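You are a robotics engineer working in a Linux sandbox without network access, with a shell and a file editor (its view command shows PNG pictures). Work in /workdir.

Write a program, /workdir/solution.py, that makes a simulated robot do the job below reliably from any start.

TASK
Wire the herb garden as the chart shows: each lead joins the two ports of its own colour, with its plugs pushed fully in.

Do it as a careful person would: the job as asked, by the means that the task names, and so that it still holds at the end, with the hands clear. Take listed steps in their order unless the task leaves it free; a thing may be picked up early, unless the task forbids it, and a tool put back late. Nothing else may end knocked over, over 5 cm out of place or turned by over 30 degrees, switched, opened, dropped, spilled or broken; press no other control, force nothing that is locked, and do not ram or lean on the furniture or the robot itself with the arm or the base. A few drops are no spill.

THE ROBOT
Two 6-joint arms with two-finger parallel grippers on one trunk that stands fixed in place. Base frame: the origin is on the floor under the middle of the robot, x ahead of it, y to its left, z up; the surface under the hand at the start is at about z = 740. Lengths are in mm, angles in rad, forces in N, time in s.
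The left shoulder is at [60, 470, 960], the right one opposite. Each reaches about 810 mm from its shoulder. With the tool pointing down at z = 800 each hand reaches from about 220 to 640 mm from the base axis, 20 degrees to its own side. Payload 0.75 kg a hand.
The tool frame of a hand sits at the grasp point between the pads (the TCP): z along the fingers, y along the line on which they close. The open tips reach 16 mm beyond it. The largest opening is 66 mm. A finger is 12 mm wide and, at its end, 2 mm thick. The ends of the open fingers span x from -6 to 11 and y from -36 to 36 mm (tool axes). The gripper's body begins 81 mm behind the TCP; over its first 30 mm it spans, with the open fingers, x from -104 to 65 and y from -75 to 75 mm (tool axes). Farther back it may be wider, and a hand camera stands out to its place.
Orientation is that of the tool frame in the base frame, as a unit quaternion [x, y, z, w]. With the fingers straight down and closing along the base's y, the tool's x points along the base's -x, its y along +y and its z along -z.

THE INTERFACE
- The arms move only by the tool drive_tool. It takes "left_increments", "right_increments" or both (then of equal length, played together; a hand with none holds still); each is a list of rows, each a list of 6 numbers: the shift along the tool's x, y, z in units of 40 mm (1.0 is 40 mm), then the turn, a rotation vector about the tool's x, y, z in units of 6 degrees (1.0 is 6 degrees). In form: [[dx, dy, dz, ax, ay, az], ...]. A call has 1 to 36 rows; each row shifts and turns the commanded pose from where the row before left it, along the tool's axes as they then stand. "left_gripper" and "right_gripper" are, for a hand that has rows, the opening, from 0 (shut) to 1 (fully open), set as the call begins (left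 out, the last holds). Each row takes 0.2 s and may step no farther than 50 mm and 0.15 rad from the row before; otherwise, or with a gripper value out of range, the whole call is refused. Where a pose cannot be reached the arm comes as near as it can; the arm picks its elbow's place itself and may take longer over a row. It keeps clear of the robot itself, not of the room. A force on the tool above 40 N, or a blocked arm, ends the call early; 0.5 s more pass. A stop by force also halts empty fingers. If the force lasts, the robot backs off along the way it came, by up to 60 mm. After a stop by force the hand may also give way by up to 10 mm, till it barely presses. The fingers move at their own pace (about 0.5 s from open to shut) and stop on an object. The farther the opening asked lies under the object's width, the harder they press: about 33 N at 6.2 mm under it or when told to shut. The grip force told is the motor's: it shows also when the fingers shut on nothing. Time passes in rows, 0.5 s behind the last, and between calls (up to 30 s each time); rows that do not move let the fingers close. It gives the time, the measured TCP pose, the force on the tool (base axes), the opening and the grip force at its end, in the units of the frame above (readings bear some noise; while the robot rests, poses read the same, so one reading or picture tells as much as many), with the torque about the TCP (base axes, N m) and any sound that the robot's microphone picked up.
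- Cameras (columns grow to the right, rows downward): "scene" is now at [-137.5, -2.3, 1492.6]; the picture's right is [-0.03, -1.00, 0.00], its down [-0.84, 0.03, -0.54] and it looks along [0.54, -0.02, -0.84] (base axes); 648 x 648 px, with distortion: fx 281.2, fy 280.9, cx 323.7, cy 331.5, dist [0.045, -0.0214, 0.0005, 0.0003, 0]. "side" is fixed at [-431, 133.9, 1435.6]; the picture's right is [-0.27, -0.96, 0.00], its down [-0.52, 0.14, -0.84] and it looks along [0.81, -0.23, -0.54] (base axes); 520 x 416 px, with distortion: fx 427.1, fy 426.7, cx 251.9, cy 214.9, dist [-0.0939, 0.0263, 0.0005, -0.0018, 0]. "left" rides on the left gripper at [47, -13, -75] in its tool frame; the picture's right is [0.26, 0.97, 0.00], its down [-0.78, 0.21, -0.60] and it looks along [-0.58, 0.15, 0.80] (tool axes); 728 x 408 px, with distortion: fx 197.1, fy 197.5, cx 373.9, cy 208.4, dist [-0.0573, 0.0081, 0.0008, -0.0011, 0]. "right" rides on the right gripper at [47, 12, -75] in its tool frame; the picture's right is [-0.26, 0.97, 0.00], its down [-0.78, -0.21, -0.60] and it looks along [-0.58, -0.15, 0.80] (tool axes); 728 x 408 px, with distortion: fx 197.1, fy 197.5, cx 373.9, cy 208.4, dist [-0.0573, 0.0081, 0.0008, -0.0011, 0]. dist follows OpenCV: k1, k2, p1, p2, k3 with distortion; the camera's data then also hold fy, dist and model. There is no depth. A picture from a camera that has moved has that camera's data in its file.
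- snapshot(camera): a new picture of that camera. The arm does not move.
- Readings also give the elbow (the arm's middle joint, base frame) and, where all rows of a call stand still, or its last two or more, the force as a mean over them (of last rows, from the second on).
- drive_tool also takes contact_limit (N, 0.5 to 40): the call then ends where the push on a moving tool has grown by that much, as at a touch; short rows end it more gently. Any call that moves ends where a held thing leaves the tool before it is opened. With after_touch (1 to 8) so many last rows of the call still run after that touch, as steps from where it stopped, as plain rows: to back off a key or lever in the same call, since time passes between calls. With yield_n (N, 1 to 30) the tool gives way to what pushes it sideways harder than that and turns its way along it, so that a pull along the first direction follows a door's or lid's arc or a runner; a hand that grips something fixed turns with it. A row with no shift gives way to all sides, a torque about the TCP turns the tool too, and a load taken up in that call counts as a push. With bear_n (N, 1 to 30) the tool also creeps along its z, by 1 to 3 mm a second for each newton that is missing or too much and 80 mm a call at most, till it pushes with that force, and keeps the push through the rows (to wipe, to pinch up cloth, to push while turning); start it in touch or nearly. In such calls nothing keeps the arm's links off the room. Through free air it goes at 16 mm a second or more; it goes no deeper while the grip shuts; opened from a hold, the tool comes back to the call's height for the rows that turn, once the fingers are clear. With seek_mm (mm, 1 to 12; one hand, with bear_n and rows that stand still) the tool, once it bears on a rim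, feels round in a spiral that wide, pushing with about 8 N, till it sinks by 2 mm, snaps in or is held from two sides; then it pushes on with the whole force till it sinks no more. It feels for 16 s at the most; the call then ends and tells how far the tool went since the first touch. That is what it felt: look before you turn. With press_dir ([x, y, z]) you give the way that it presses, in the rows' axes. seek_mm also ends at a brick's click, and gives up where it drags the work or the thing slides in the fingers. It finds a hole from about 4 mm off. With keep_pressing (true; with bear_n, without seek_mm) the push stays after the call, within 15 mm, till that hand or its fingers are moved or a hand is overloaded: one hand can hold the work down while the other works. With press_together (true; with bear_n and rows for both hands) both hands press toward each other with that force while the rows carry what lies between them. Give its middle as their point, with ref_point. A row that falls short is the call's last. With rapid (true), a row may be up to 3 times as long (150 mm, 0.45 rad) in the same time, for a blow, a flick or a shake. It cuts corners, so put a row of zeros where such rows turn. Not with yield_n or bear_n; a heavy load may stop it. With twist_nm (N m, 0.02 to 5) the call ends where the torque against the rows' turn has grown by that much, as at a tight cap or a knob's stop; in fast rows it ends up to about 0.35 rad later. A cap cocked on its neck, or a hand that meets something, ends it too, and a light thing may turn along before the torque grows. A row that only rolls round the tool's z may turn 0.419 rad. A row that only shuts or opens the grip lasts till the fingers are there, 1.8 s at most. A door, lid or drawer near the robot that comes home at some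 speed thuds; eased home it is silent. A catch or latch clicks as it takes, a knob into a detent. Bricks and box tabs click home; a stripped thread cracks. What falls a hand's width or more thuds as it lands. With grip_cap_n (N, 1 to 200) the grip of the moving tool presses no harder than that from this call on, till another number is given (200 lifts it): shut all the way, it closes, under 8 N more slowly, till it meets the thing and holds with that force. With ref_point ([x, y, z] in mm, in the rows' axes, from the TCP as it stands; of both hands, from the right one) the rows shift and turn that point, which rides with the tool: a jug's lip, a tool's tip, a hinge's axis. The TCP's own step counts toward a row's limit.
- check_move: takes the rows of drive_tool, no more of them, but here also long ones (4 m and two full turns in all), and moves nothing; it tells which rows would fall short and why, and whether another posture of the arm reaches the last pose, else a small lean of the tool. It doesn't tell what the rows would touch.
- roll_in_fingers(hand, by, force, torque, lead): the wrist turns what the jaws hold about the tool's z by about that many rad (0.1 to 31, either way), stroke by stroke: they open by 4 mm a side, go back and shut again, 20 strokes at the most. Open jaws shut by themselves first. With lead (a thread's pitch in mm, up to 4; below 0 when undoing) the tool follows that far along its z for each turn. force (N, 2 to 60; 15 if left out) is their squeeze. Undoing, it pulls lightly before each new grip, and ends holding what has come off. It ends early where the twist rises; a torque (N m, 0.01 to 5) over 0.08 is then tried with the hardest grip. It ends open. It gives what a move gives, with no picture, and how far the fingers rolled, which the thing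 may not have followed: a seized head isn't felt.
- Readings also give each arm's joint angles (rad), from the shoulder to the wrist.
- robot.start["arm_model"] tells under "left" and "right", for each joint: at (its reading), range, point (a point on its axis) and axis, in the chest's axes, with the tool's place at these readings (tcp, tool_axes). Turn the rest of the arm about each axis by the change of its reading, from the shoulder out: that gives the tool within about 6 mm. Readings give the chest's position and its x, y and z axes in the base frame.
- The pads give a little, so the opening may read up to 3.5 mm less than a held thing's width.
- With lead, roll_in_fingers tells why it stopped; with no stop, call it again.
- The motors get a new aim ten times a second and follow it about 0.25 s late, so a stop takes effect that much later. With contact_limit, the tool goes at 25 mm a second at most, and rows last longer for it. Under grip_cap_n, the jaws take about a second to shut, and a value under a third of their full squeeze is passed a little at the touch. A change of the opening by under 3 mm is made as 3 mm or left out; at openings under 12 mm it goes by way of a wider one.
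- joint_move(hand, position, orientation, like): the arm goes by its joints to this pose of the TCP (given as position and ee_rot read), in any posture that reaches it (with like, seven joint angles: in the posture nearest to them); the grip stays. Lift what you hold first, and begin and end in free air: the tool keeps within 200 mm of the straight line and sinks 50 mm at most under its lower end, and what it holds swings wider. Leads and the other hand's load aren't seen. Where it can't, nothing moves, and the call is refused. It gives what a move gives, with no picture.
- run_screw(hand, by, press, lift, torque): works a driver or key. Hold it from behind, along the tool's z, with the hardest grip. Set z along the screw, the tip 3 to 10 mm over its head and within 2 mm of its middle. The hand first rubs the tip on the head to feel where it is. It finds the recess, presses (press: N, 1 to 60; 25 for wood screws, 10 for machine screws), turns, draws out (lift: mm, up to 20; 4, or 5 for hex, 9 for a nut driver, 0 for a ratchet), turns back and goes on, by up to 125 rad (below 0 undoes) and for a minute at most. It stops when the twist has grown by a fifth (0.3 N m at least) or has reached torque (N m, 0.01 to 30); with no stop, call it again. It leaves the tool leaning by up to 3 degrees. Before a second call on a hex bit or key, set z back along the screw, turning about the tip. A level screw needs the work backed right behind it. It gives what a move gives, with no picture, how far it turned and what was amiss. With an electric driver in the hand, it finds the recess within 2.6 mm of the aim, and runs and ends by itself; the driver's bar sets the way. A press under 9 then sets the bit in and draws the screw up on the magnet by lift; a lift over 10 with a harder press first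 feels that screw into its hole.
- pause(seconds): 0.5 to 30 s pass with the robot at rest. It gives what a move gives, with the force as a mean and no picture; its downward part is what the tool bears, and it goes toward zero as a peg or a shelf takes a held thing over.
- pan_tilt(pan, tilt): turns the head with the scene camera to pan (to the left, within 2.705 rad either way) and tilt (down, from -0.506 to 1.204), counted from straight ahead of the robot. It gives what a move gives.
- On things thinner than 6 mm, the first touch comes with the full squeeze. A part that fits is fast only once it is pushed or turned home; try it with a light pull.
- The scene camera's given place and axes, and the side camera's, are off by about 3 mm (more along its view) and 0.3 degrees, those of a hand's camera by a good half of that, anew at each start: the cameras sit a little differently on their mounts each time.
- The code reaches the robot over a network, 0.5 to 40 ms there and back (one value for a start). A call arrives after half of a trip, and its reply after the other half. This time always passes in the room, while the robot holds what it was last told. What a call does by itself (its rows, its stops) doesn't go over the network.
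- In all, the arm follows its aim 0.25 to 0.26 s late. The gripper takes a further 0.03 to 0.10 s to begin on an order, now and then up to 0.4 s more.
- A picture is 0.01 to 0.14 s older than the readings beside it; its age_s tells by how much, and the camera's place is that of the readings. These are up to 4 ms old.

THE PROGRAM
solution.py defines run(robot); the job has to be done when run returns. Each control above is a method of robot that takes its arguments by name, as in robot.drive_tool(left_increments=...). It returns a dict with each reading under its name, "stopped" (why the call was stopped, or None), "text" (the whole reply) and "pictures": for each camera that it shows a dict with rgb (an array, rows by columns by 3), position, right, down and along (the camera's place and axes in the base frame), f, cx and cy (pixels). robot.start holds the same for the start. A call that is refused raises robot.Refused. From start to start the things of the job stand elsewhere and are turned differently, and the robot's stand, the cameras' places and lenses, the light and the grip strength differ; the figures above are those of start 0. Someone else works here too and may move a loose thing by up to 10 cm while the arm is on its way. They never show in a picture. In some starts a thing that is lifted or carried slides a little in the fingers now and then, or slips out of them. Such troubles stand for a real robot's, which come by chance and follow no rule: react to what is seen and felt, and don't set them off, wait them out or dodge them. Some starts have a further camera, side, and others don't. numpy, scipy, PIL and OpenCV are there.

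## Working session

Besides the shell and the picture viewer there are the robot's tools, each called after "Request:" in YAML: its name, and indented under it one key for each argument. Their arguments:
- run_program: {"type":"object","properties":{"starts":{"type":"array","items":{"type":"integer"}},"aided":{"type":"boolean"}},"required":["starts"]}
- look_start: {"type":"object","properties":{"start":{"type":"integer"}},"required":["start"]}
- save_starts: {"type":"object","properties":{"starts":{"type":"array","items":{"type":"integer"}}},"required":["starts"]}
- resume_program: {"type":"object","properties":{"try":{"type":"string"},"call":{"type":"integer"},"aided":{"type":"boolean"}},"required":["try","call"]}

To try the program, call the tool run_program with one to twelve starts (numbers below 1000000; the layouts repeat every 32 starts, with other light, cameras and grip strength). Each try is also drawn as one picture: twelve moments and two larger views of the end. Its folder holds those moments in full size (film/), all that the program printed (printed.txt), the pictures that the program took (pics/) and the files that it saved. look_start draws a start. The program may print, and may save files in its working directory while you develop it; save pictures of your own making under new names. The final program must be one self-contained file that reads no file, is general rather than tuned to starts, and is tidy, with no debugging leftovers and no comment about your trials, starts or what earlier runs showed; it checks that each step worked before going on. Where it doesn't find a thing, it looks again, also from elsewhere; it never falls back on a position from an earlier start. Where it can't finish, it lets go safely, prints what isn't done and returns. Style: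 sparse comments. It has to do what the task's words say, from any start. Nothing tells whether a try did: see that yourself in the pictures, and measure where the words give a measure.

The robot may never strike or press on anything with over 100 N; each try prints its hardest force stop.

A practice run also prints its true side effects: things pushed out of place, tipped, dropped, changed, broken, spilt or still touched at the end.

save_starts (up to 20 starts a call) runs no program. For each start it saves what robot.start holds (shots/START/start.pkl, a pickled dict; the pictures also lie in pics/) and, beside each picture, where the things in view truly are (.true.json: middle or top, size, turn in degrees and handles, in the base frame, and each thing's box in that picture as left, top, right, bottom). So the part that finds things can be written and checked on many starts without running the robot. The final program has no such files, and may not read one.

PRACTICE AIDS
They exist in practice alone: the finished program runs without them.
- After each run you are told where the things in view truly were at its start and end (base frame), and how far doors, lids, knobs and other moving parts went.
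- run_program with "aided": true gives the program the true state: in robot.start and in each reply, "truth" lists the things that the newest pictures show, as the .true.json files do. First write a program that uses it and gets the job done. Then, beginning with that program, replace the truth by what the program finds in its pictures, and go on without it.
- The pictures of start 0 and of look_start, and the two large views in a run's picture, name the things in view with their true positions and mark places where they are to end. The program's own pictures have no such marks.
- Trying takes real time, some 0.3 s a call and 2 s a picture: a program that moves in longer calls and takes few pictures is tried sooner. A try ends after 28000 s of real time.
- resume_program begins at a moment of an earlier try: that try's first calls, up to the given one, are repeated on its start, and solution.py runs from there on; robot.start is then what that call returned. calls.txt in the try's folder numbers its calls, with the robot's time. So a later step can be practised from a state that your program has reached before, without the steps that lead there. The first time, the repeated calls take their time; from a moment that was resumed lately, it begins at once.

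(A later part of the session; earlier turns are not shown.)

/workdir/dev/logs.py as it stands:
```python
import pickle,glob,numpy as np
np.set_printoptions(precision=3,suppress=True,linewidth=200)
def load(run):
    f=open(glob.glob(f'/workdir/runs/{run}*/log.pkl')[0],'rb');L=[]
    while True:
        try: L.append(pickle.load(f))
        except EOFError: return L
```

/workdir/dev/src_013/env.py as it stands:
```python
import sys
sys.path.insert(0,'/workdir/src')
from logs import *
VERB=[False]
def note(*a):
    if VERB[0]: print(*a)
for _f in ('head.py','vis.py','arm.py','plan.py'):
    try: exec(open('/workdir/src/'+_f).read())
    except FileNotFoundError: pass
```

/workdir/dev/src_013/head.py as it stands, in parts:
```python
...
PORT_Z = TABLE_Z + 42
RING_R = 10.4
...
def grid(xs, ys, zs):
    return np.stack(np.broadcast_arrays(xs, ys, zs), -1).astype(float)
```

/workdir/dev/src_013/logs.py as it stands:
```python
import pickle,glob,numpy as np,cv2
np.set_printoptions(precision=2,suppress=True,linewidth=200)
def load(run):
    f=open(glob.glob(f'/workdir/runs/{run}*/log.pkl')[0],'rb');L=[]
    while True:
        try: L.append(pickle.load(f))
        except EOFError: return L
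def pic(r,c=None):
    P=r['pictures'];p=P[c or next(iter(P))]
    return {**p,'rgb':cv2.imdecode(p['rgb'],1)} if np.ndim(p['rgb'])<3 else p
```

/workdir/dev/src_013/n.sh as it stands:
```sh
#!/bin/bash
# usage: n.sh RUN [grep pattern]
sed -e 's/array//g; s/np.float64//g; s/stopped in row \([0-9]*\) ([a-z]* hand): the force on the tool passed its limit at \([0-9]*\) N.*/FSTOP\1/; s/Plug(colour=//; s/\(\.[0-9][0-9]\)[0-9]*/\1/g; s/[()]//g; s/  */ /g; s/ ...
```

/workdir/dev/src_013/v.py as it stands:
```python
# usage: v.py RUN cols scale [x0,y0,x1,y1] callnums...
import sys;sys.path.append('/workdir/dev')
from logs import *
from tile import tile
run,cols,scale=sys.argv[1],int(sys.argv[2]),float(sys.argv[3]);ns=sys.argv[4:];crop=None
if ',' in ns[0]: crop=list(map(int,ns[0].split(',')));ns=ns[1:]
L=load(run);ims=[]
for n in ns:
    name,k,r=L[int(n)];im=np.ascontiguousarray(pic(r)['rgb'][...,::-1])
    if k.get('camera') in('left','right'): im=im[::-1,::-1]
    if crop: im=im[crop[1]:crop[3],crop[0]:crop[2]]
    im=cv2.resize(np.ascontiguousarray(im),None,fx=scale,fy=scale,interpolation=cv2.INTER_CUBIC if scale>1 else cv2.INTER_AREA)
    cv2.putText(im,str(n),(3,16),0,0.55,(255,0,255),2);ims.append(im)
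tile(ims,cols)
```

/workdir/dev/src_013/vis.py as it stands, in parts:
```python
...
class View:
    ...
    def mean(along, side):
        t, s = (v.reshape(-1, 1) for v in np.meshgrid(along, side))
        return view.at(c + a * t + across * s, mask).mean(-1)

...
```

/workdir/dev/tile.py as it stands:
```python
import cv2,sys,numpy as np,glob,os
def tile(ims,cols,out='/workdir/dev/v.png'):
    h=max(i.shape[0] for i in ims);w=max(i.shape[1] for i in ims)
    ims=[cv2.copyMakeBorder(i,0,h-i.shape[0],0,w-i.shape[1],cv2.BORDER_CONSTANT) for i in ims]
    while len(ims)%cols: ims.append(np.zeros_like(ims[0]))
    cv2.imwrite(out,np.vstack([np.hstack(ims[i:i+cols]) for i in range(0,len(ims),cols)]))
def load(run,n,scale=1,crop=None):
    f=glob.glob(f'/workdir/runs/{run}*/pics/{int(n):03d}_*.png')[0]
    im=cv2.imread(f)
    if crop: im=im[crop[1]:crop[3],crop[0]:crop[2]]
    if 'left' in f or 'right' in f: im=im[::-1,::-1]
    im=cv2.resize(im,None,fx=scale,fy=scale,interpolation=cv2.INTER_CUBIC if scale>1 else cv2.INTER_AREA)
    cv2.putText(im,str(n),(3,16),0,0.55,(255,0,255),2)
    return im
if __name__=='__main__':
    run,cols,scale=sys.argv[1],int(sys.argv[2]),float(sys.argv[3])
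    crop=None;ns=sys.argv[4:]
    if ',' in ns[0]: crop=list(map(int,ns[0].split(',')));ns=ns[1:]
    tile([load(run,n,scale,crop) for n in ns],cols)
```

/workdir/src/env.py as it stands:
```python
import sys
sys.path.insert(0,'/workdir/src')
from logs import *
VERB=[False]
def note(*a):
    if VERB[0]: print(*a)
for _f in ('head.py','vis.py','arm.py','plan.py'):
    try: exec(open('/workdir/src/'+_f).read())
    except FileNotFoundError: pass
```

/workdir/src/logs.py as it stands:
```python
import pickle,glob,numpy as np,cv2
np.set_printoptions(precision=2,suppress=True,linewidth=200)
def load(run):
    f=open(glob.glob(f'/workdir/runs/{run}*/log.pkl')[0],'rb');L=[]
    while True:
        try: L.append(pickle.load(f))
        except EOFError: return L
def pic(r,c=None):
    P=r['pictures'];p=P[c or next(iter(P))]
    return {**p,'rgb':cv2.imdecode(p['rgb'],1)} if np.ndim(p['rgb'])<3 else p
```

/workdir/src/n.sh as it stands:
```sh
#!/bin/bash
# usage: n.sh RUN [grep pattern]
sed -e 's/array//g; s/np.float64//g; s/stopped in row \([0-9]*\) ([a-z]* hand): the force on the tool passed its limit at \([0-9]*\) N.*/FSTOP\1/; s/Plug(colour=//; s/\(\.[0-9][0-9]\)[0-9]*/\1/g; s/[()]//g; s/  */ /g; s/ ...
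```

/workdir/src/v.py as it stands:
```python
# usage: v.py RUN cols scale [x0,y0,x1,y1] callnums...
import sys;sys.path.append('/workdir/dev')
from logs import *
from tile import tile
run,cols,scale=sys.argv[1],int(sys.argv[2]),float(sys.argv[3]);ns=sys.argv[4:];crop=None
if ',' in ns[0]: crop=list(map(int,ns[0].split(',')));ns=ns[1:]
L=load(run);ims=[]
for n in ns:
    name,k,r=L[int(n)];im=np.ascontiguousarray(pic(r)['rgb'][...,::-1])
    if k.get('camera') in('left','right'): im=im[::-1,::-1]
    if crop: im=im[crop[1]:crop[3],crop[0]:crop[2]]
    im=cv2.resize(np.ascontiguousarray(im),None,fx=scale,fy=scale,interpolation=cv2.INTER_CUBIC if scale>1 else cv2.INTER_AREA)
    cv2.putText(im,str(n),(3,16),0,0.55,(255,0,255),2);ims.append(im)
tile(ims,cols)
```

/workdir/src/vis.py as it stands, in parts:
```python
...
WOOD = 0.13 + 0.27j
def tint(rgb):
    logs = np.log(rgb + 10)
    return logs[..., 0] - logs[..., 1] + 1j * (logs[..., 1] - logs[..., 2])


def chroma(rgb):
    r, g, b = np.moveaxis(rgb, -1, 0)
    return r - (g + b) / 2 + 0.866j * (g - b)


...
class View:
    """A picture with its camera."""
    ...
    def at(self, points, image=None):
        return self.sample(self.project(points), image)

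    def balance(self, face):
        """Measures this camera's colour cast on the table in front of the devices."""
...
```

```bash
cd /workdir/src; python3 v.py 017_start5 3 2.0 250,40,500,300 80 128 133 140 145 152; cp /workdir/dev/v.png /workdir/dev/v1.png; python3 v.py 017_start6 3 2.0 250,40,500,300 410 455 460 466 617 623
```

```text
(no output)
```

View /workdir/dev/v1.png

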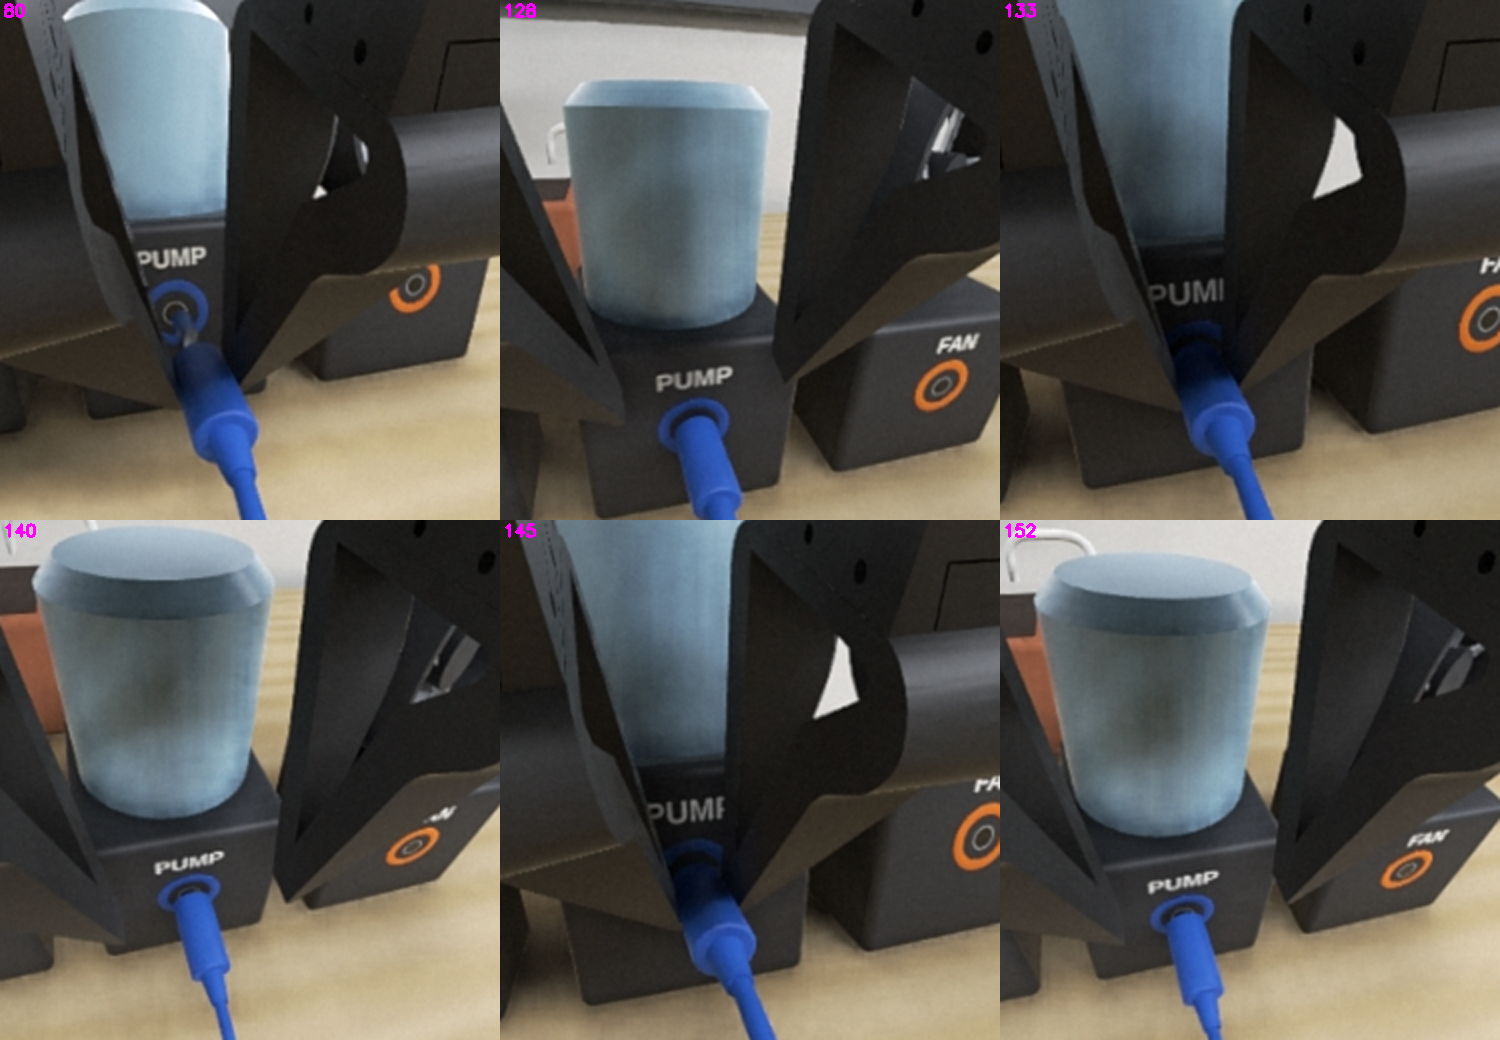

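View /workdir/dev/v.png

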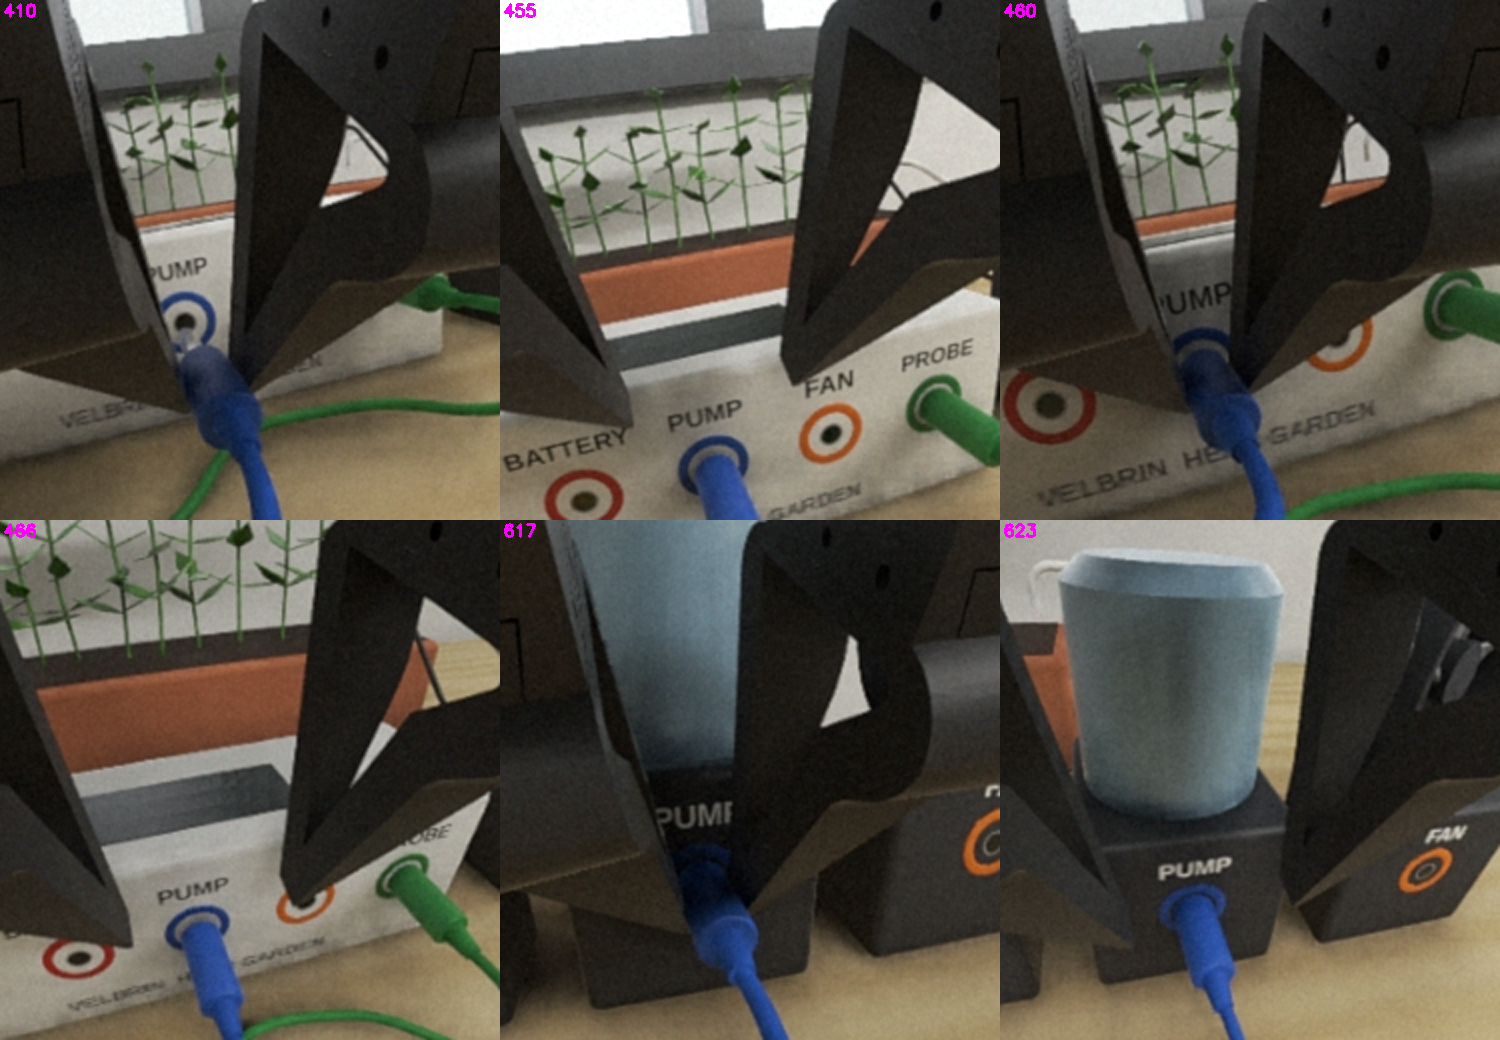

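```bash
cd /workdir/src; cat > p1.py <<'E'
import sys,re,glob
for run in sys.argv[1:]:
    print('==',run)
    cur=None
    for l in open(glob.glob(f'/workdir/runs/{run}*/notes.txt')[0]):
        l=l.replace('array','').replace('np.float64','')
        if l.startswith('PLUG'): 
            m=re.search(r"colour='(\w+)'.*\) (left|right) \[(.*?)\] \[(.*?)\]",l);head=f"{m[1][:3]} {m[2][0]} {re.sub(' +',' ',m[3])} y{m[4].split()[1]}";tr=[]
        elif l.strip().startswith('held ('):
            held=re.findall(r'-?[\d.]+',l)[:4]
        elif 'push F' in l:
            m=re.search(r'F (\S+) \S+ d (\S+) .*(True|False) \[\((\d+)',l)
            if m: tr.append(f"{int(m[4])%50}{'*' if m[3]=='True' else ''}")
            last=m
        elif 'RESULT' in l:
            print(head,'h',*held,'|',' '.join(tr[:22]),'F',last[1],'d',last[2],'gap',l.split()[2]);tr=[]
E
python3 p1.py 017_start3 017_start5 017_start6 | cut -c1-190
```

```text
== 017_start3
blu r 37. -8. 12. y-98. h 10.1 -1.4 15.5 36.6 | 33 38 40 41 43 45 48 0* 0* F 12.00 d 29.72 gap 0.62
red r 30. 15. 18. y-56. h 2.2 -1. 21.3 30.0 | 32 38 40 40 41 45 1* 1* F 15.00 d 33.30 gap 0.84
yel l  30. 0. -12. y114. h 3.4 -0.5 14.4 29.8 | 37 40 43 44 46 49 1* 1* 1* F 12.00 d 31.38 gap 2.24
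yel l  30. 0. -12. y114. h 0.2 -0.5 18.6 24.5 | 1 1 1 1 1 1 1 1 1 1 1 1 1 F 33 d 39.52 gap 0.65
gre r  30. -15. 0. y-180. h -0.1 -0.6 19.5 37.5 | 28 34 39 44 47 0* 1* 1* F 9.00 d 33.85 gap 0.13
gre r 30. 0. 0. y-288. h 3.4 -0.8 17. 29.3 | 32 37 40 41 42 44 48 1* 1* F 12.00 d 30.73 gap 2.08
gre r 30. 0. 0. y-288. h 2.2 -1.3 14.8 7.8 | 1 F 6.00 d 23.23 gap 1.63
blu r 30. 0. -6. y-376. h 6.5 -0.9 15. 29.5 | 37 40 43 45 48 1* 1* F 6.00 d 28.46 gap 0.25
yel r  30. -15. 18. y-14. h 3.1 -0.8 20.5 29.5 | 34 38 40 41 43 47 1* 1* F 12.00 d 31.80 gap 1.25
red l 30. 0. 0. y252. h 3.2 -0.5 13.1 30.2 | 33 35 36 38 40 41 44 48 1* 1* 1* F 21.00 d 33.02 gap 1.78
ora r  30. 0. -12. y-478. h 5.1 -0.7 16.2 31.2 | 32 38 41 45 48 1* 1* F 6.00 d 29.74 gap 0.79
ora r 30. 0. 12. y-140. h 8.3 -0.6 15.1 30.6 | 31 33 36 38 39 40 40 41 41 43 44 45 46 47 47 47 47 47 47 47 47 47 F 33 d 31.92 gap 3.86
ora r 30. 0. 12. y-140. h 6.1 -1.3 16.2 33.7 | 47 47 48 48 48 48 48 48 48 48 48 48 48 48 48 48 48 47 47 47 47 47 F 33 d 32.42 gap 4.54
ora r 30. 0. 12. y-140. h 6.1 -1.3 16.2 33.7 | 47 47 47 48 48 48 48 48 48 48 48 48 47 48 47 47 47 47 47 47 47 47 F 33 d 31.21 gap 4.24
== 017_start5
blu r 30. 0. -6. y-330. h 8.3 -0.1 13. 26.3 | 35 39 40 42 45 48 48 48 48 48 48 48 48 48 48 48 48 48 48 48 48 48 F 33 d 26.53 gap 3.38
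blu r 30. 0. -6. y-330. h 5.5 -0.4 11.3 3.4 | 47 F 6.00 d 20.89 gap 3.99
blu r 30. 0. -6. y-330. h 5.7 -0.3 10.1 5.7 | 47 F 6.00 d 23.18 gap 3.62
red l 30. -8. 6. y306. h 2.9 -1.7 15.9 24.4 | 30 33 37 39 40 41 41 43 45 49 1* 1* 1* F 18.00 d 38.07 gap 0.11
yel l 30. 0. 0. y170. h 1.7 -2. 14.3 32.6 | 33 35 37 39 40 41 44 47 1* 1* 1* F 18.00 d 33.72 gap 2.06
yel l 30. 0. 0. y170. h 1.2 -2.1 13. 11.7 | 1 F 6.00 d 31.71 gap 0.93
blu r 37. -8. 18. y-46. h 6.5 -0.3 16.4 39.7 | 32 37 39 40 41 42 44 47 47 47 47 47 47 47 47 47 47 47 F 33 d 31.86 gap 3.45
blu r 37. -8. 18. y-46. h 5.5 -0.7 17.7 37.7 | 48 48 0* 1* 1* F 15.00 d 32.82 gap -0.08
red r 30. 0. 18. y-4. h 2.5 -0.3 16.7 29.0 | 33 39 41 44 47 1* 1* 1* F 12.00 d 33.53 gap 0.64
gre r 25. 0. 0. y-238. h -3. -0.6 17.8 22.2 | 33 38 40 40 41 43 46 49 1* 1* F 12.00 d 32.74 gap 1.47
ora r  30. 0. -12. y-430. h 3.1 -0. 14. 31.6 | 35 39 41 42 45 47 0* 1* 1* F 12.00 d 30.85 gap 0.51
yel l  30. 0. -18. y38. h 0.3 -1.5 15.1 30.4 | 36 40 42 44 47 1* 1* F 9.00 d 31.33 gap 1.03
ora r 30. 0. 12. y-88. h 2.8 -0.1 15.3 30.9 | 33 39 41 42 43 46 1* 1* F 12.00 d 31.99 gap 0.70
== 017_start6
gre r 30. 0. 0. y-180. h 6.1 -2.5 13.7 32.1 | 32 35 39 40 40 41 42 46 1* 1* F 18.00 d 29.84 gap 0.73
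yel l 25. -8. -6. y116. h 0.5 0.5 16.1 29.0 | 36 39 41 43 46 0* 1* 1* F 12.00 d 30.89 gap 2.03
yel l 25. -8. -6. y116. h 6.7 0.4 12.2 4.7 | 1 F 6.00 d 24.68 gap 1.16
yel r 37. 8. 18. y-14. h 2.8 -2.4 20.9 41.6 | 31 35 40 41 43 47 1* 1* 1* F 12.00 d 34.97 gap 1.99
red l 30. 0. 0. y252. h 3. 0.5 14.9 31.3 | 33 36 39 41 42 44 47 0* 1* 1* F 15.00 d 32.23 gap 1.73
blu r 37. 0. 0. y-98. h 6.2 -2.7 15.5 34.4 | 32 36 38 40 40 41 42 44 46 47 47 47 47 47 47 47 47 47 47 48 48 48 F 33 d 30.77 gap 2.89
blu r 37. 0. 0. y-98. h 4.4 -2.8 15.4 14.3 | 48 F 6.00 d 21.97 gap 3.12
blu r 37. 0. 0. y-98. h 3.2 -2.5 13.2 17.6 | 48 F 6.00 d 22.83 gap 3.08
ora r 30. 0. 0. y-140. h 5.9 -1.6 14.8 31.6 | 33 37 39 40 42 46 0* 1* 1* F 15.00 d 30.66 gap 0.89
blu r 30. 0. -6. y-376. h 5. -2.3 15.5 29.4 | 32 36 39 41 42 45 49 1* 1* 1* F 15.00 d 31.43 gap 2.12
blu r 30. 0. -6. y-376. h 3.7 -2.5 13.5 12.9 | 1 F 6.00 d 22.43 gap 1.45
red r 30. 0. 18. y-56. h 5.2 -1.8 14.5 31.4 | 33 37 39 40 41 42 44 47 0* 1* 1* F 18.00 d 34.44 gap 0.45
ora r  25. -8. -12. y-478. h 2.1 -2.1 15.4 15.0 | 32 34 36 38 39 40 41 42 44 47 1* 1* F 18.00 d 31.85 gap 1.48
```

```bash
cd /workdir/src; cat > p2.py <<'E'
from logs import *
import sys
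L=load(sys.argv[1]);a=sys.argv[2]
for n in range(int(sys.argv[3]),int(sys.argv[4])):
    name,k,r=L[n]
    if name=='drive_tool' and not r['stopped']: print(n,np.array(r[a+'_position']),np.array(r[a+'_force']),np.array(r[a+'_wrist_torque']),r[a+'_opening'],r[a+'_gripper_force'],r.get('heard'))
E
echo s5; python3 p2.py 017_start5 right 83 100; echo s6;  python3 p2.py 017_start6 right 413 432; W=60 ./n.sh 017_start3 'pic|RESULT' | tail -9
```

```text
s5
83 [ 481.2 -332.4  792.9] [-8.6 -2.7  2. ] [ 0.07 -0.19  0.11] 12.6 33.3 None
84 [ 485.5 -332.7  792.3] [-9.5 -1.9  4.6] [-0.11 -0.15  0.07] 12.6 32.7 None
85 [ 487.  -332.2  792.4] [-21.1  -4.4   4.9] [ 0.16 -0.17  0.2 ] 12.6 32.9 None
86 [ 489.  -332.3  792.4] [-19.   -3.7   6.8] [-0.09 -0.11  0.03] 12.6 32.9 None
87 [ 491.6 -332.3  792.6] [-19.   -3.4   6.7] [-0.05 -0.06  0.17] 12.6 32.9 None
88 [ 495.1 -332.6  792.5] [-20.3  -2.5   4.9] [ 0.12 -0.1   0.18] 12.6 33.0 None
89 [ 495.4 -332.6  792.4] [-25.   -3.5   9.9] [ 0.01 -0.14  0.16] 12.6 32.6 None
90 [ 495.5 -332.5  792.5] [-30.2  -6.4   9.3] [ 0.16 -0.23  0.32] 12.6 32.6 None
91 [ 495.5 -332.5  792.4] [-28.4  -2.3  10.3] [-0.24  0.14  0.09] 12.6 33.1 None
92 [ 495.5 -332.5  792.6] [-31.2  -4.6   7.9] [ 0.23 -0.14  0.28] 12.6 33.3 None
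93 [ 495.7 -332.3  792.7] [-35.6  -2.5  13.8] [-0.38  0.23 -0.02] 12.6 33.0 None
94 [ 495.7 -332.3  792.8] [-35.1  -3.2  13.8] [-0.35  0.26 -0.02] 12.6 33.0 None
97 [ 495.5 -332.3  793. ] [-34.   -1.7  10. ] [-0.37  0.3   0.03] 12.5 33.0 None
s6
413 [ 481.5 -108.8  794.9] [ -0.2   3.8 -10.4] [-0.33  0.   -0.08] 12.5 33.0 None
414 [ 485.6 -108.4  793.6] [-11.9  -9.5   3. ] [ 0.29 -0.18  0.25] 12.5 33.1 None
415 [ 488.7 -108.5  793.1] [-12.1  -5.4   6.4] [-0.34 -0.07 -0.17] 12.5 33.2 None
416 [ 490.5 -108.2  793.5] [-17.5  -8.1   9. ] [-0.32 -0.01 -0.26] 12.5 33.3 None
417 [ 491.7 -108.3  793.3] [-13.7  -2.3   7.5] [-0.26  0.02 -0.14] 12.5 32.7 None
418 [ 493.  -108.2  793.2] [-15.9  -3.7   6.8] [-0.34 -0.05 -0.22] 12.5 32.9 None
419 [ 495.3 -108.2  792.9] [-23.5 -10.    8.4] [-0.09  0.02  0.06] 12.5 32.9 None
420 [ 497.1 -108.   792.9] [-21.4  -5.7   8.6] [-0.36  0.07 -0.2 ] 12.5 33.0 None
421 [ 500.1 -108.1  792.6] [-24.7  -8.6   5.5] [-0.26  0.03 -0.07] 12.5 32.9 None
422 [ 501.4 -107.8  792.9] [-25.8  -6.8   9.4] [-0.08 -0.07  0.09] 12.5 33.0 None
425 [ 501.5 -107.9  793. ] [-28.3  -8.1   6.4] [ 0.1  -0.08  0.2 ] 12.5 33.0 None
428 [ 501.7 -107.8  793. ] [-30.9  -8.9   9.2] [-0.2  -0.04  0.01] 12.5 33.0 None
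431 [ 501.7 -107.8  793.2] [-33.1 -12.6   8.2] [ 0.14 -0.05  0.36] 12.5 33.1 None
 pic 741 right
 pic 789 right
 RESULT orange 3.86 False [547, -142, 782, 87, 89] t 1079.30
 pic 794 right
 pic 840 right
 RESULT orange 4.54 False [547, -142, 782, 87, 89] t 1166.40
 pic 845 right
 pic 883 right
 RESULT orange 4.24 False [547, -142, 782, 88, 89] t 1232.90
```

```bash
cd /workdir/src; W=400 ./n.sh 017_start4 'ports|pic' | head -5; python3 v.py 017_start4 1 2.3 20,150,648,480 6; python3 p1.py 017_start4 017_start7| cut -c1-190
```

```text
 pic 6 scene
ports 28.90 0.62
ports ['red', [512., 304., 782.], 'orange', [512., -428., 782.], 'yellow', [512., 38., 782.], 'green', [512., -236., 782.], 'blue', [512., -328., 782.], 'red', [512., -6., 782.], 'orange', [512., -88., 782.], 'yellow', [512., -704., 782.], 'green', [512., -134., 782.], 'blue', [512., -46., 782.]]
 pic 7 scene
 pic 10 right
== 017_start4
red r 37. 15. 18. y-6. h 2.2 -1.5 21. 36.3 | 32 36 39 40 43 46 49* 1* 1* F 9.00 d 37.43 gap 0.44
yel l  30. 0. -18. y38. h 8.5 1.4 13.4 31.6 | 32 37 40 41 42 45 48 0* 0* F 15.00 d 29.24 gap 1.89
gre r 30. 0. 0. y-236. h 8.7 -1.1 16.1 14.3 | 32 37 39 40 41 41 44 45 46 46 46 47 48 49 0* 0* F 33 d 27.38 gap 0.87
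gre r 30. 0. 0. y-134. h 8.7 -1.5 15. 30.2 | 32 36 38 40 41 43 45 47 48 48 48 48 48 48 49 49 49 49 49 F 33 d 29.78 gap 1.41
ora r 30. 0. 12. y-88. h 11.2 -1.4 13.8 61.0 | 23 25 29 37 44 44 44 44 44 44 44 44 44 44 44 44 F 33 d 29.89 gap 13.35
red l 30. 0. 6. y304. h 2.3 1.5 16.7 38.2 | 33 37 40 42 44 47 49 1* 1* F 9.00 d 29.01 gap 0.06
blu r 30. 0. -6. y-328. h 4.7 -0.5 15.5 30.0 | 37 40 42 45 47 0* 1* 1* F 9.00 d 31.19 gap -0.13
ora r  30. 0. -18. y-428. h 4.7 -0.2 14.6 34.0 | 35 39 41 43 45 48 0* 1* 1* F 12.00 d 28.55 gap -0.27
blu r 30. 0. 18. y-46. h 6.3 -1.1 14.7 33.0 | 34 39 41 44 47 0* 1* 1* F 9.00 d 31.50 gap 0.62
== 017_start7
red l  30. -15. 0. y192. h -1. -2.6 15.7 31.4 | 35 39 40 41 42 44 48 1* 1* 1* F 18.00 d 33.95 gap 1.65
red r 30. 8. 0. y-116. h 4.2 -4.9 18.5 31.4 | 33 38 40 41 41 45 48 1* 1* 1* F 18.00 d 32.22 gap 0.74
yel l  30. 0. -18. y58. h 1.9 -2.8 10.9 30.6 | 35 39 40 42 45 47 1* 1* 1* F 12.00 d 29.81 gap 2.71
yel l  30. 0. -18. y58. h 3.3 -2.7 13.2 11.2 | 1 F 6.00 d 28.96 gap None
gre r 30. 0. 0. y-244. h 6.8 -5.2 17.1 29.0 | 34 39 41 42 43 47 1* 1* 1* F 15.00 d 32.50 gap 0.42
yel r 30. 0. 12. y-72. h 5.5 -5.5 17.6 26.1 | 32 35 38 40 41 43 44 48 1* 1* 1* F 15.00 d 33.64 gap 0.94
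gre r 30. 0. -6. y-348. h 5.9 -4.7 16. 29.0 | 35 38 40 41 43 46 48 0* 1* 1* F 15.00 d 30.29 gap 0.30
ora r 30. 0. 12. y-540. h 4.5 -4.7 17.5 29.2 | 35 38 42 46 0* 1* 1* F 9.00 d 29.20 gap 2.07
ora r 30. 0. 12. y-540. h 7.5 -4.7 14.7 38.2 | 1 1 1 1 1 1 1 1 1 1 1 1 1 1 F 33 d 31.34 gap -1.04
blu r  30. 0. -18. y-438. h 5.8 -5.3 15.5 29.7 | 36 40 44 48 1* 1* F 6.00 d 29.11 gap 0.56
ora r 30. 0. 0. y-198. h 5. -5.7 20.6 34.9 | 29 33 38 40 42 46 0* 1* 1* F 12.00 d 34.05 gap 0.93
blu r 30. 0. 0. y-156. h 8.5 -5.5 17.5 28.3 | 33 39 40 41 46 0* 0* F 12.00 d 30.27 gap 1.21
```

View /workdir/dev/v.png

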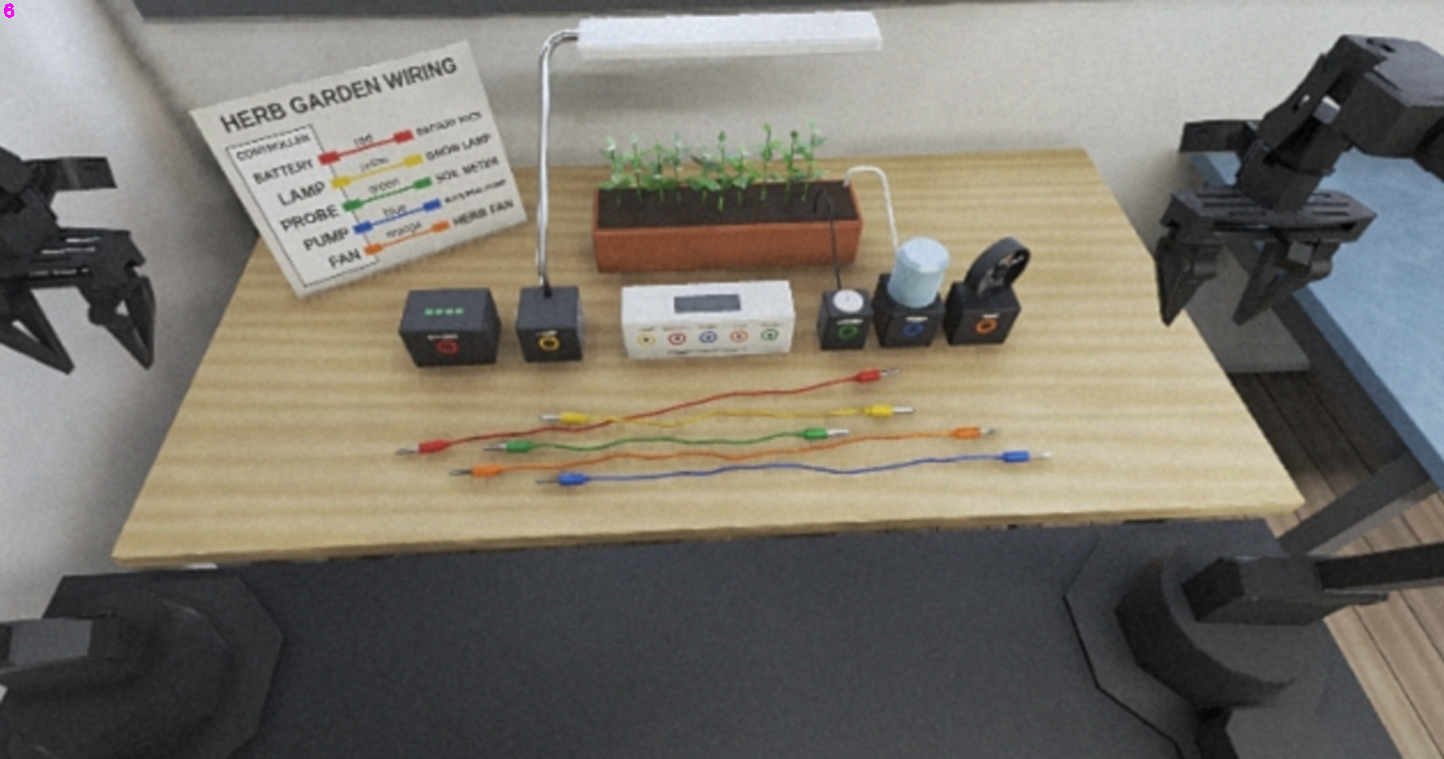

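```bash
cd /workdir/src; cat > p3.py <<'E'
from env import *
L=load('017_start4');v=View(pic(L[6][2]));print(v.balance(500))
for y in (170,304,38,-704,-236,-328,-428,-46):
    dz=np.arange(-20,20.1,2);off=dz+1j*dz[:,None]
    im=v.at(grid(512,y+dz,PORT_Z+dz[:,None]))
    out=im[abs(abs(off)-18)<2].mean(0);ring=im[abs(abs(off)-RING_R+1)<3].mean(0)
    print(y,out,ring,np.round(tint(out)-v.wood+WOOD,2),np.round(chroma(ring-out),1),np.round(np.exp(-(abs(tint(out) - v.wood + WOOD) / 0.24) ** 4),2))
E
python3 p3.py; cat t1.py t2.py
```

```text
(0.080584764+0.23640203j)
170 [66.65 59.5  44.45] [110.59  93.47  53.27] (0.15+0.28j) (22.5+21.8j) 0.05
304 [70.23 55.03 50.75] [94.32 49.9  45.13] (0.26+0.1j) (29.5+0.4j) 0.16
38 [178.24 173.54 158.38] [178.39 168.22 139.07] (0.07+0.12j) (12.5+12.1j) 0.89
-704 [129.06 123.36 109.27] [155.51 148.55 130.64] (0.09+0.15j) (3.2+3.3j) 0.77
-236 [63.61 67.9  58.18] [57.76 73.61 52.77] (-0.01+0.17j) (-6+9.6j) 0.79
-328 [65.3  65.82 70.8 ] [56.39 64.27 86.16] (0.04-0.03j) (-15.8-14.7j) 1.0
-428 [78.31 63.74 54.42] [123.9   82.37  56.92] (0.23+0.17j) (35+14j) 0.14
-46 [175.98 173.42 167.56] [139.72 140.46 147.25] (0.06+0.07j) (-9.6-11j) 0.98
from env import *
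import json,time
VERB[0]=True
REL=dict(orange=(0,342),blue=(101,384),green=(192,300),red=(426,738),yellow=(468,601))
for s in range(32):
    st=pickle.load(open(f'../shots/{s}/start.pkl','rb'));v=View(st['pictures']['scene']);v.balance(500);t=time.time()
    P=find_ports(v)
    if P is None: print(s,None);continue
    d=np.array([sorted(p[1] for n,p in P if n==c) for c in REL])-np.array(list(REL.values()));m=np.median(d)
    print(s,P[0][1][0],m,(d-m).ravel().round(),'%.1f'%(time.time()-t))
from env import *
FACE={0:450,1:558,3:558,4:510,9:558,10:462,11:508,15:558,17:508,22:558,28:458,29:554}
rows=[]
for s,f in FACE.items():
    st=pickle.load(open(f'../shots/{s}/start.pkl','rb'));v=View(st['pictures']['scene'])
    im=v.at(grid(f,np.arange(440,-600,-0.6),np.arange(812,748,-0.9)[:,None]))[...,::-1].astype(np.uint8).copy();cv2.putText(im,str(s),(0,20),0,0.6,(255,0,255),2);rows.append(im)
cv2.imwrite('../dev/v.png',np.vstack(rows))
```

```bash
cd /workdir/src; W=150 ./n.sh 017_start5 'PLUG|FAIL|aim|held \[|held None|mouth|shut|ring|CUT|pic' | awk '/t 341.3/{f=1} /t 534/{f=0} f' | head -100
```

```text
PLUG 'yellow', centre=[319., -138., 747.], yaw=4.89 left [30. 0. -18.] [514. 38. 782.] 0.00 t 341.30
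 pic 258 left
 ring [503.1 27.1 782.9] 72
 pic 260 left
 ring [503.1 27.4 782.7] 72
 mouth [503.1 27.4 782.7] [-10.9 -10.6 0.7]
 pic 264 left
 pic 266 left
 pic 268 left
 shut 12.70 [3.9 -1.7 12.5]
 pic 282 left
 held [4.4, -1.5, 9.7], 41.9 12.70 [303, -109, 817, 37, 80]
 aim -26 [-0.7 -0.2 1.2] [0. 0. 0.] [-8.3 10.9 6.2] [448, 33, 789, 68, 93]
 aim -12 [-0.2 -0.3 -0.2] [0. 0.1 -0.7] [-9.4 12.1 4.9] [463, 33, 785, 68, 93]
 pic 287 left
 held [9.6, -1.6, 10.5], 63.3 12.60 [463, 33, 785, 68, 93]
 ring [502.3 28.4 778.1] 25
 aim -3 [-1.3 -0.5 -1.2] [0. 0.3 -0.6] [-5.8 11.9 6.6] [470, 34, 791, 19, 113]
 aim 8 [-8. -5.3 -4. ] [0. 0.7 0.1] [-16.3 14.5 8.6] [474, 30, 788, 19, 114]
 aim -26 [0.2 0.4 -0.1] [0. 0.7 0.1] [-7. 12.5 7.8] [448, 35, 794, 18, 115]
 aim -12 [-0.3 0.7 -0.9] [0. 0.4 0.2] [-7.3 11.9 6.1] [462, 35, 791, 18, 115]
 pic 294 left
 held None 12.60 [462, 35, 791, 18, 115]
 aim -3 [-0.3 0. 0.6] [0. -0. 0.7] [-8.1 11.7 6.7] [471, 35, 792, 19, 115]
 aim 8 [-7.9 -5.9 -3. ] [0. -0. 0.3] [-17.1 15.8 8. ] [474, 29, 789, 18, 115]
 aim -26 [-0.2 -0.7 -0.2] [0. -0. 0.3] [-7.1 11.5 6.2] [448, 34, 793, 18, 116]
 aim -12 [0.4 0.7 -0.2] [0. 0.4 0.4] [-7.4 10.9 7.5] [462, 35, 792, 18, 115]
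 pic 301 left
 held None 12.60 [462, 35, 792, 18, 115]
 aim -3 [-0. 0.3 -1. ] [0. -0. 0.5] [-8. 11.3 7. ] [471, 35, 793, 18, 115]
 aim 8 [-7.6 -5.1 -3.4] [0. -0.2 1.1] [-15.4 15.9 8.4] [474, 30, 791, 18, 115]
 aim -26 [-0.1 -0.3 0.1] [0. -0.2 1.1] [-6.9 11.3 6.1] [448, 34, 794, 18, 116]
 aim -12 [0.2 -1.3 -0.3] [0. -0. 1.1] [-8.3 11.7 6.9] [462, 33, 792, 18, 115]
 pic 308 left
 held None 12.60 [462, 33, 792, 18, 115]
 aim -3 [-1.3 -0.9 -0.6] [0. 0.8 1.3] [-7.1 12.1 6. ] [470, 33, 789, 18, 115]
 aim 8 [-7.8 -5.6 -2.8] [0. 1.3 1.7] [-15.2 11.5 6.4] [474, 30, 787, 18, 115]
 aim -26 [-0.3 -0.6 0.7] [0. 1.3 1.7] [-6.5 10.3 7.3] [448, 34, 795, 18, 116]
 aim -12 [-1. 0.6 0.2] [0. 1.6 1.2] [-7.4 11.3 6.9] [461, 35, 792, 18, 116]
 pic 315 left
 held None 12.60 [461, 35, 792, 18, 116]
 aim -3 [-0.5 -0.3 0.7] [0. 1.3 1.1] [-7.7 12.4 6.6] [470, 32, 792, 18, 116]
 aim 8 [-7.6 -5. -2.7] [0. 1.5 0.7] [-16.1 16.8 8.1] [474, 28, 789, 17, 116]
 aim -26 [0.4 0.4 -0.8] [0. 1.5 0.7] [-7. 12.2 7.2] [448, 35, 793, 18, 116]
 aim -12 [0.4 0.1 0.9] [0. 1.3 1.2] [-7.9 11.7 6.9] [462, 35, 793, 18, 116]
 pic 322 left
 held None 12.60 [462, 35, 793, 18, 116]
 aim -3 [-0.5 -0.3 -0.5] [0. 1.2 0.6] [-7.8 11.3 6.4] [470, 37, 791, 18, 116]
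 aim 8 [-7.5 -4.7 -2. ] [0. 1.4 0.9] [-14.6 12.5 7.8] [474, 33, 790, 17, 116]
 FAIL yellow no entry
 pic 343 scene
PLUG 'yellow', centre=[308., -18., 747.], yaw=5.13 left [30. 0. -18.] [514. 38. 782.] 2.61 t 455.20
 pic 346 left
 pic 348 left
 pic 350 left
 shut 12.50 [-0.4 -1.5 9.2]
 pic 365 left
 held [2.3, -2.4, 1.7], 51.1 12.50 [281, 7, 821, 31, 71]
 FAIL yellow no entry
 pic 382 scene
PLUG 'yellow', centre=[296.5, -30.5, 747. ], yaw=4.53 left [30. 0. -18.] [514. 38. 782.] 0.00 t 495.90
 pic 385 left
 pic 387 left
 pic 389 left
 shut 12.40 [1.9 -2.4 11.9]
 pic 402 left
 held [-0.6, -1.6, 11. ], 54.5 12.40 [283, -45, 818, 172, 70]
 FAIL yellow no entry
 pic 418 scene
```

Request:
save_starts:
  starts: [100,101,102,103,104,105,106,107,108,109,110,111,112,113,114,115,116,117,118,119]

```text
shots/100: start.pkl, pics/000_scene.true.json, pics/000_right.true.json, pics/000_left.true.json, pics/000_side.true.json
shots/101: start.pkl, pics/000_scene.true.json, pics/000_right.true.json, pics/000_left.true.json, pics/000_side.true.json
shots/102: start.pkl, pics/000_scene.true.json, pics/000_right.true.json, pics/000_left.true.json, pics/000_side.true.json
shots/103: start.pkl, pics/000_scene.true.json, pics/000_right.true.json, pics/000_left.true.json, pics/000_side.true.json
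shots/104: start.pkl, pics/000_scene.true.json, pics/000_right.true.json, pics/000_left.true.json, pics/000_side.true.json
shots/105: start.pkl, pics/000_scene.true.json, pics/000_right.true.json, pics/000_left.true.json, pics/000_side.true.json
shots/106: start.pkl, pics/000_scene.true.json, pics/000_right.true.json, pics/000_left.true.json, pics/000_side.true.json
shots/107: start.pkl, pics/000_scene.true.json, pics/000_right.true.json, pics/000_left.true.json, pics/000_side.true.json
shots/108: start.pkl, pics/000_scene.true.json, pics/000_right.true.json, pics/000_left.true.json, pics/000_side.true.json
shots/109: start.pkl, pics/000_scene.true.json, pics/000_right.true.json, pics/000_left.true.json, pics/000_side.true.json
shots/110: start.pkl, pics/000_scene.true.json, pics/000_right.true.json, pics/000_left.true.json, pics/000_side.true.json
shots/111: start.pkl, pics/000_scene.true.json, pics/000_right.true.json, pics/000_left.true.json, pics/000_side.true.json
shots/112: start.pkl, pics/000_scene.true.json, pics/000_right.true.json, pics/000_left.true.json, pics/000_side.true.json
shots/113: start.pkl, pics/000_scene.true.json, pics/000_right.true.json, pics/000_left.true.json, pics/000_side.true.json
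shots/114: start.pkl, pics/000_scene.true.json, pics/000_right.true.json, pics/000_left.true.json, pics/000_side.true.json
shots/115: start.pkl, pics/000_scene.true.json, pics/000_right.true.json, pics/000_left.true.json, pics/000_side.true.json
shots/116: start.pkl, pics/000_scene.true.json, pics/000_right.true.json, pics/000_left.true.json, pics/000_side.true.json
shots/117: start.pkl, pics/000_scene.true.json, pics/000_right.true.json, pics/000_left.true.json, pics/000_side.true.json
shots/118: start.pkl, pics/000_scene.true.json, pics/000_right.true.json, pics/000_left.true.json, pics/000_side.true.json
shots/119: start.pkl, pics/000_scene.true.json, pics/000_right.true.json, pics/000_left.true.json, pics/000_side.true.json
```

```bash
cd /workdir/src; python3 v.py 017_start5 3 0.75 264 268 282 287 350 365 385 389 402; cp ../dev/v.png ../dev/v1.png; W=150 ./n.sh 017_start5 'pic.*scene|MOVE|PLUG' | cut -c1-60 | paste - - | cut -c1-90; 
```

```text
 pic 6 scene	 pic 7 scene
MOVE 'blue', centre=[468.5, -421. , 747. ], yaw=4.71 right [	 pic 45 scene
PLUG 'blue', centre=[385., -438., 747.], yaw=4.81 right [30.	 pic 157 scene
PLUG 'red', centre=[445., 291., 747.], yaw=1.57 left [30. -8	 pic 219 scene
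MOVE 'yellow', centre=[403., -280., 747.], yaw=4.79 right [1	 pic 255 scene
PLUG 'yellow', centre=[319., -138., 747.], yaw=4.89 left [30	 pic 343 scene
PLUG 'yellow', centre=[308., -18., 747.], yaw=5.13 left [30.	 pic 382 scene
PLUG 'yellow', centre=[296.5, -30.5, 747. ], yaw=4.53 left [	 pic 418 scene
PLUG 'yellow', centre=[295., -67., 747.], yaw=5.05 left [30.	 pic 430 scene
PLUG 'yellow', centre=[395. , 145.5, 747. ], yaw=1.30 left [	 pic 494 scene
PLUG 'blue', centre=[395. , 147.5, 747. ], yaw=1.57 right [3	 pic 575 scene
PLUG 'red', centre=[385. , -201.5, 747. ], yaw=4.79 right [3	 pic 624 scene
MOVE 'green', centre=[377. , 259.5, 747. ], yaw=1.49 left [1	 pic 660 scene
MOVE 'green', centre=[301., 172., 747.], yaw=2.17 left [0. 1	 pic 693 scene
MOVE 'green', centre=[296. , 129.5, 747. ], yaw=2.61 left [1	 pic 731 scene
PLUG 'green', centre=[378.5, -91.5, 747. ], yaw=4.71 right [	 pic 785 scene
PLUG 'orange', centre=[355.5, -393. , 747. ], yaw=4.79 right	 pic 836 scene
PLUG 'yellow', centre=[349.5, -146. , 747. ], yaw=4.81 left 	 pic 918 scene
PLUG 'yellow', centre=[344.5, -31. , 747. ], yaw=5.31 left [	 pic 961 scene
PLUG 'orange', centre=[347. , 111.5, 747. ], yaw=1.65 right 	 pic 1011 scene
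```

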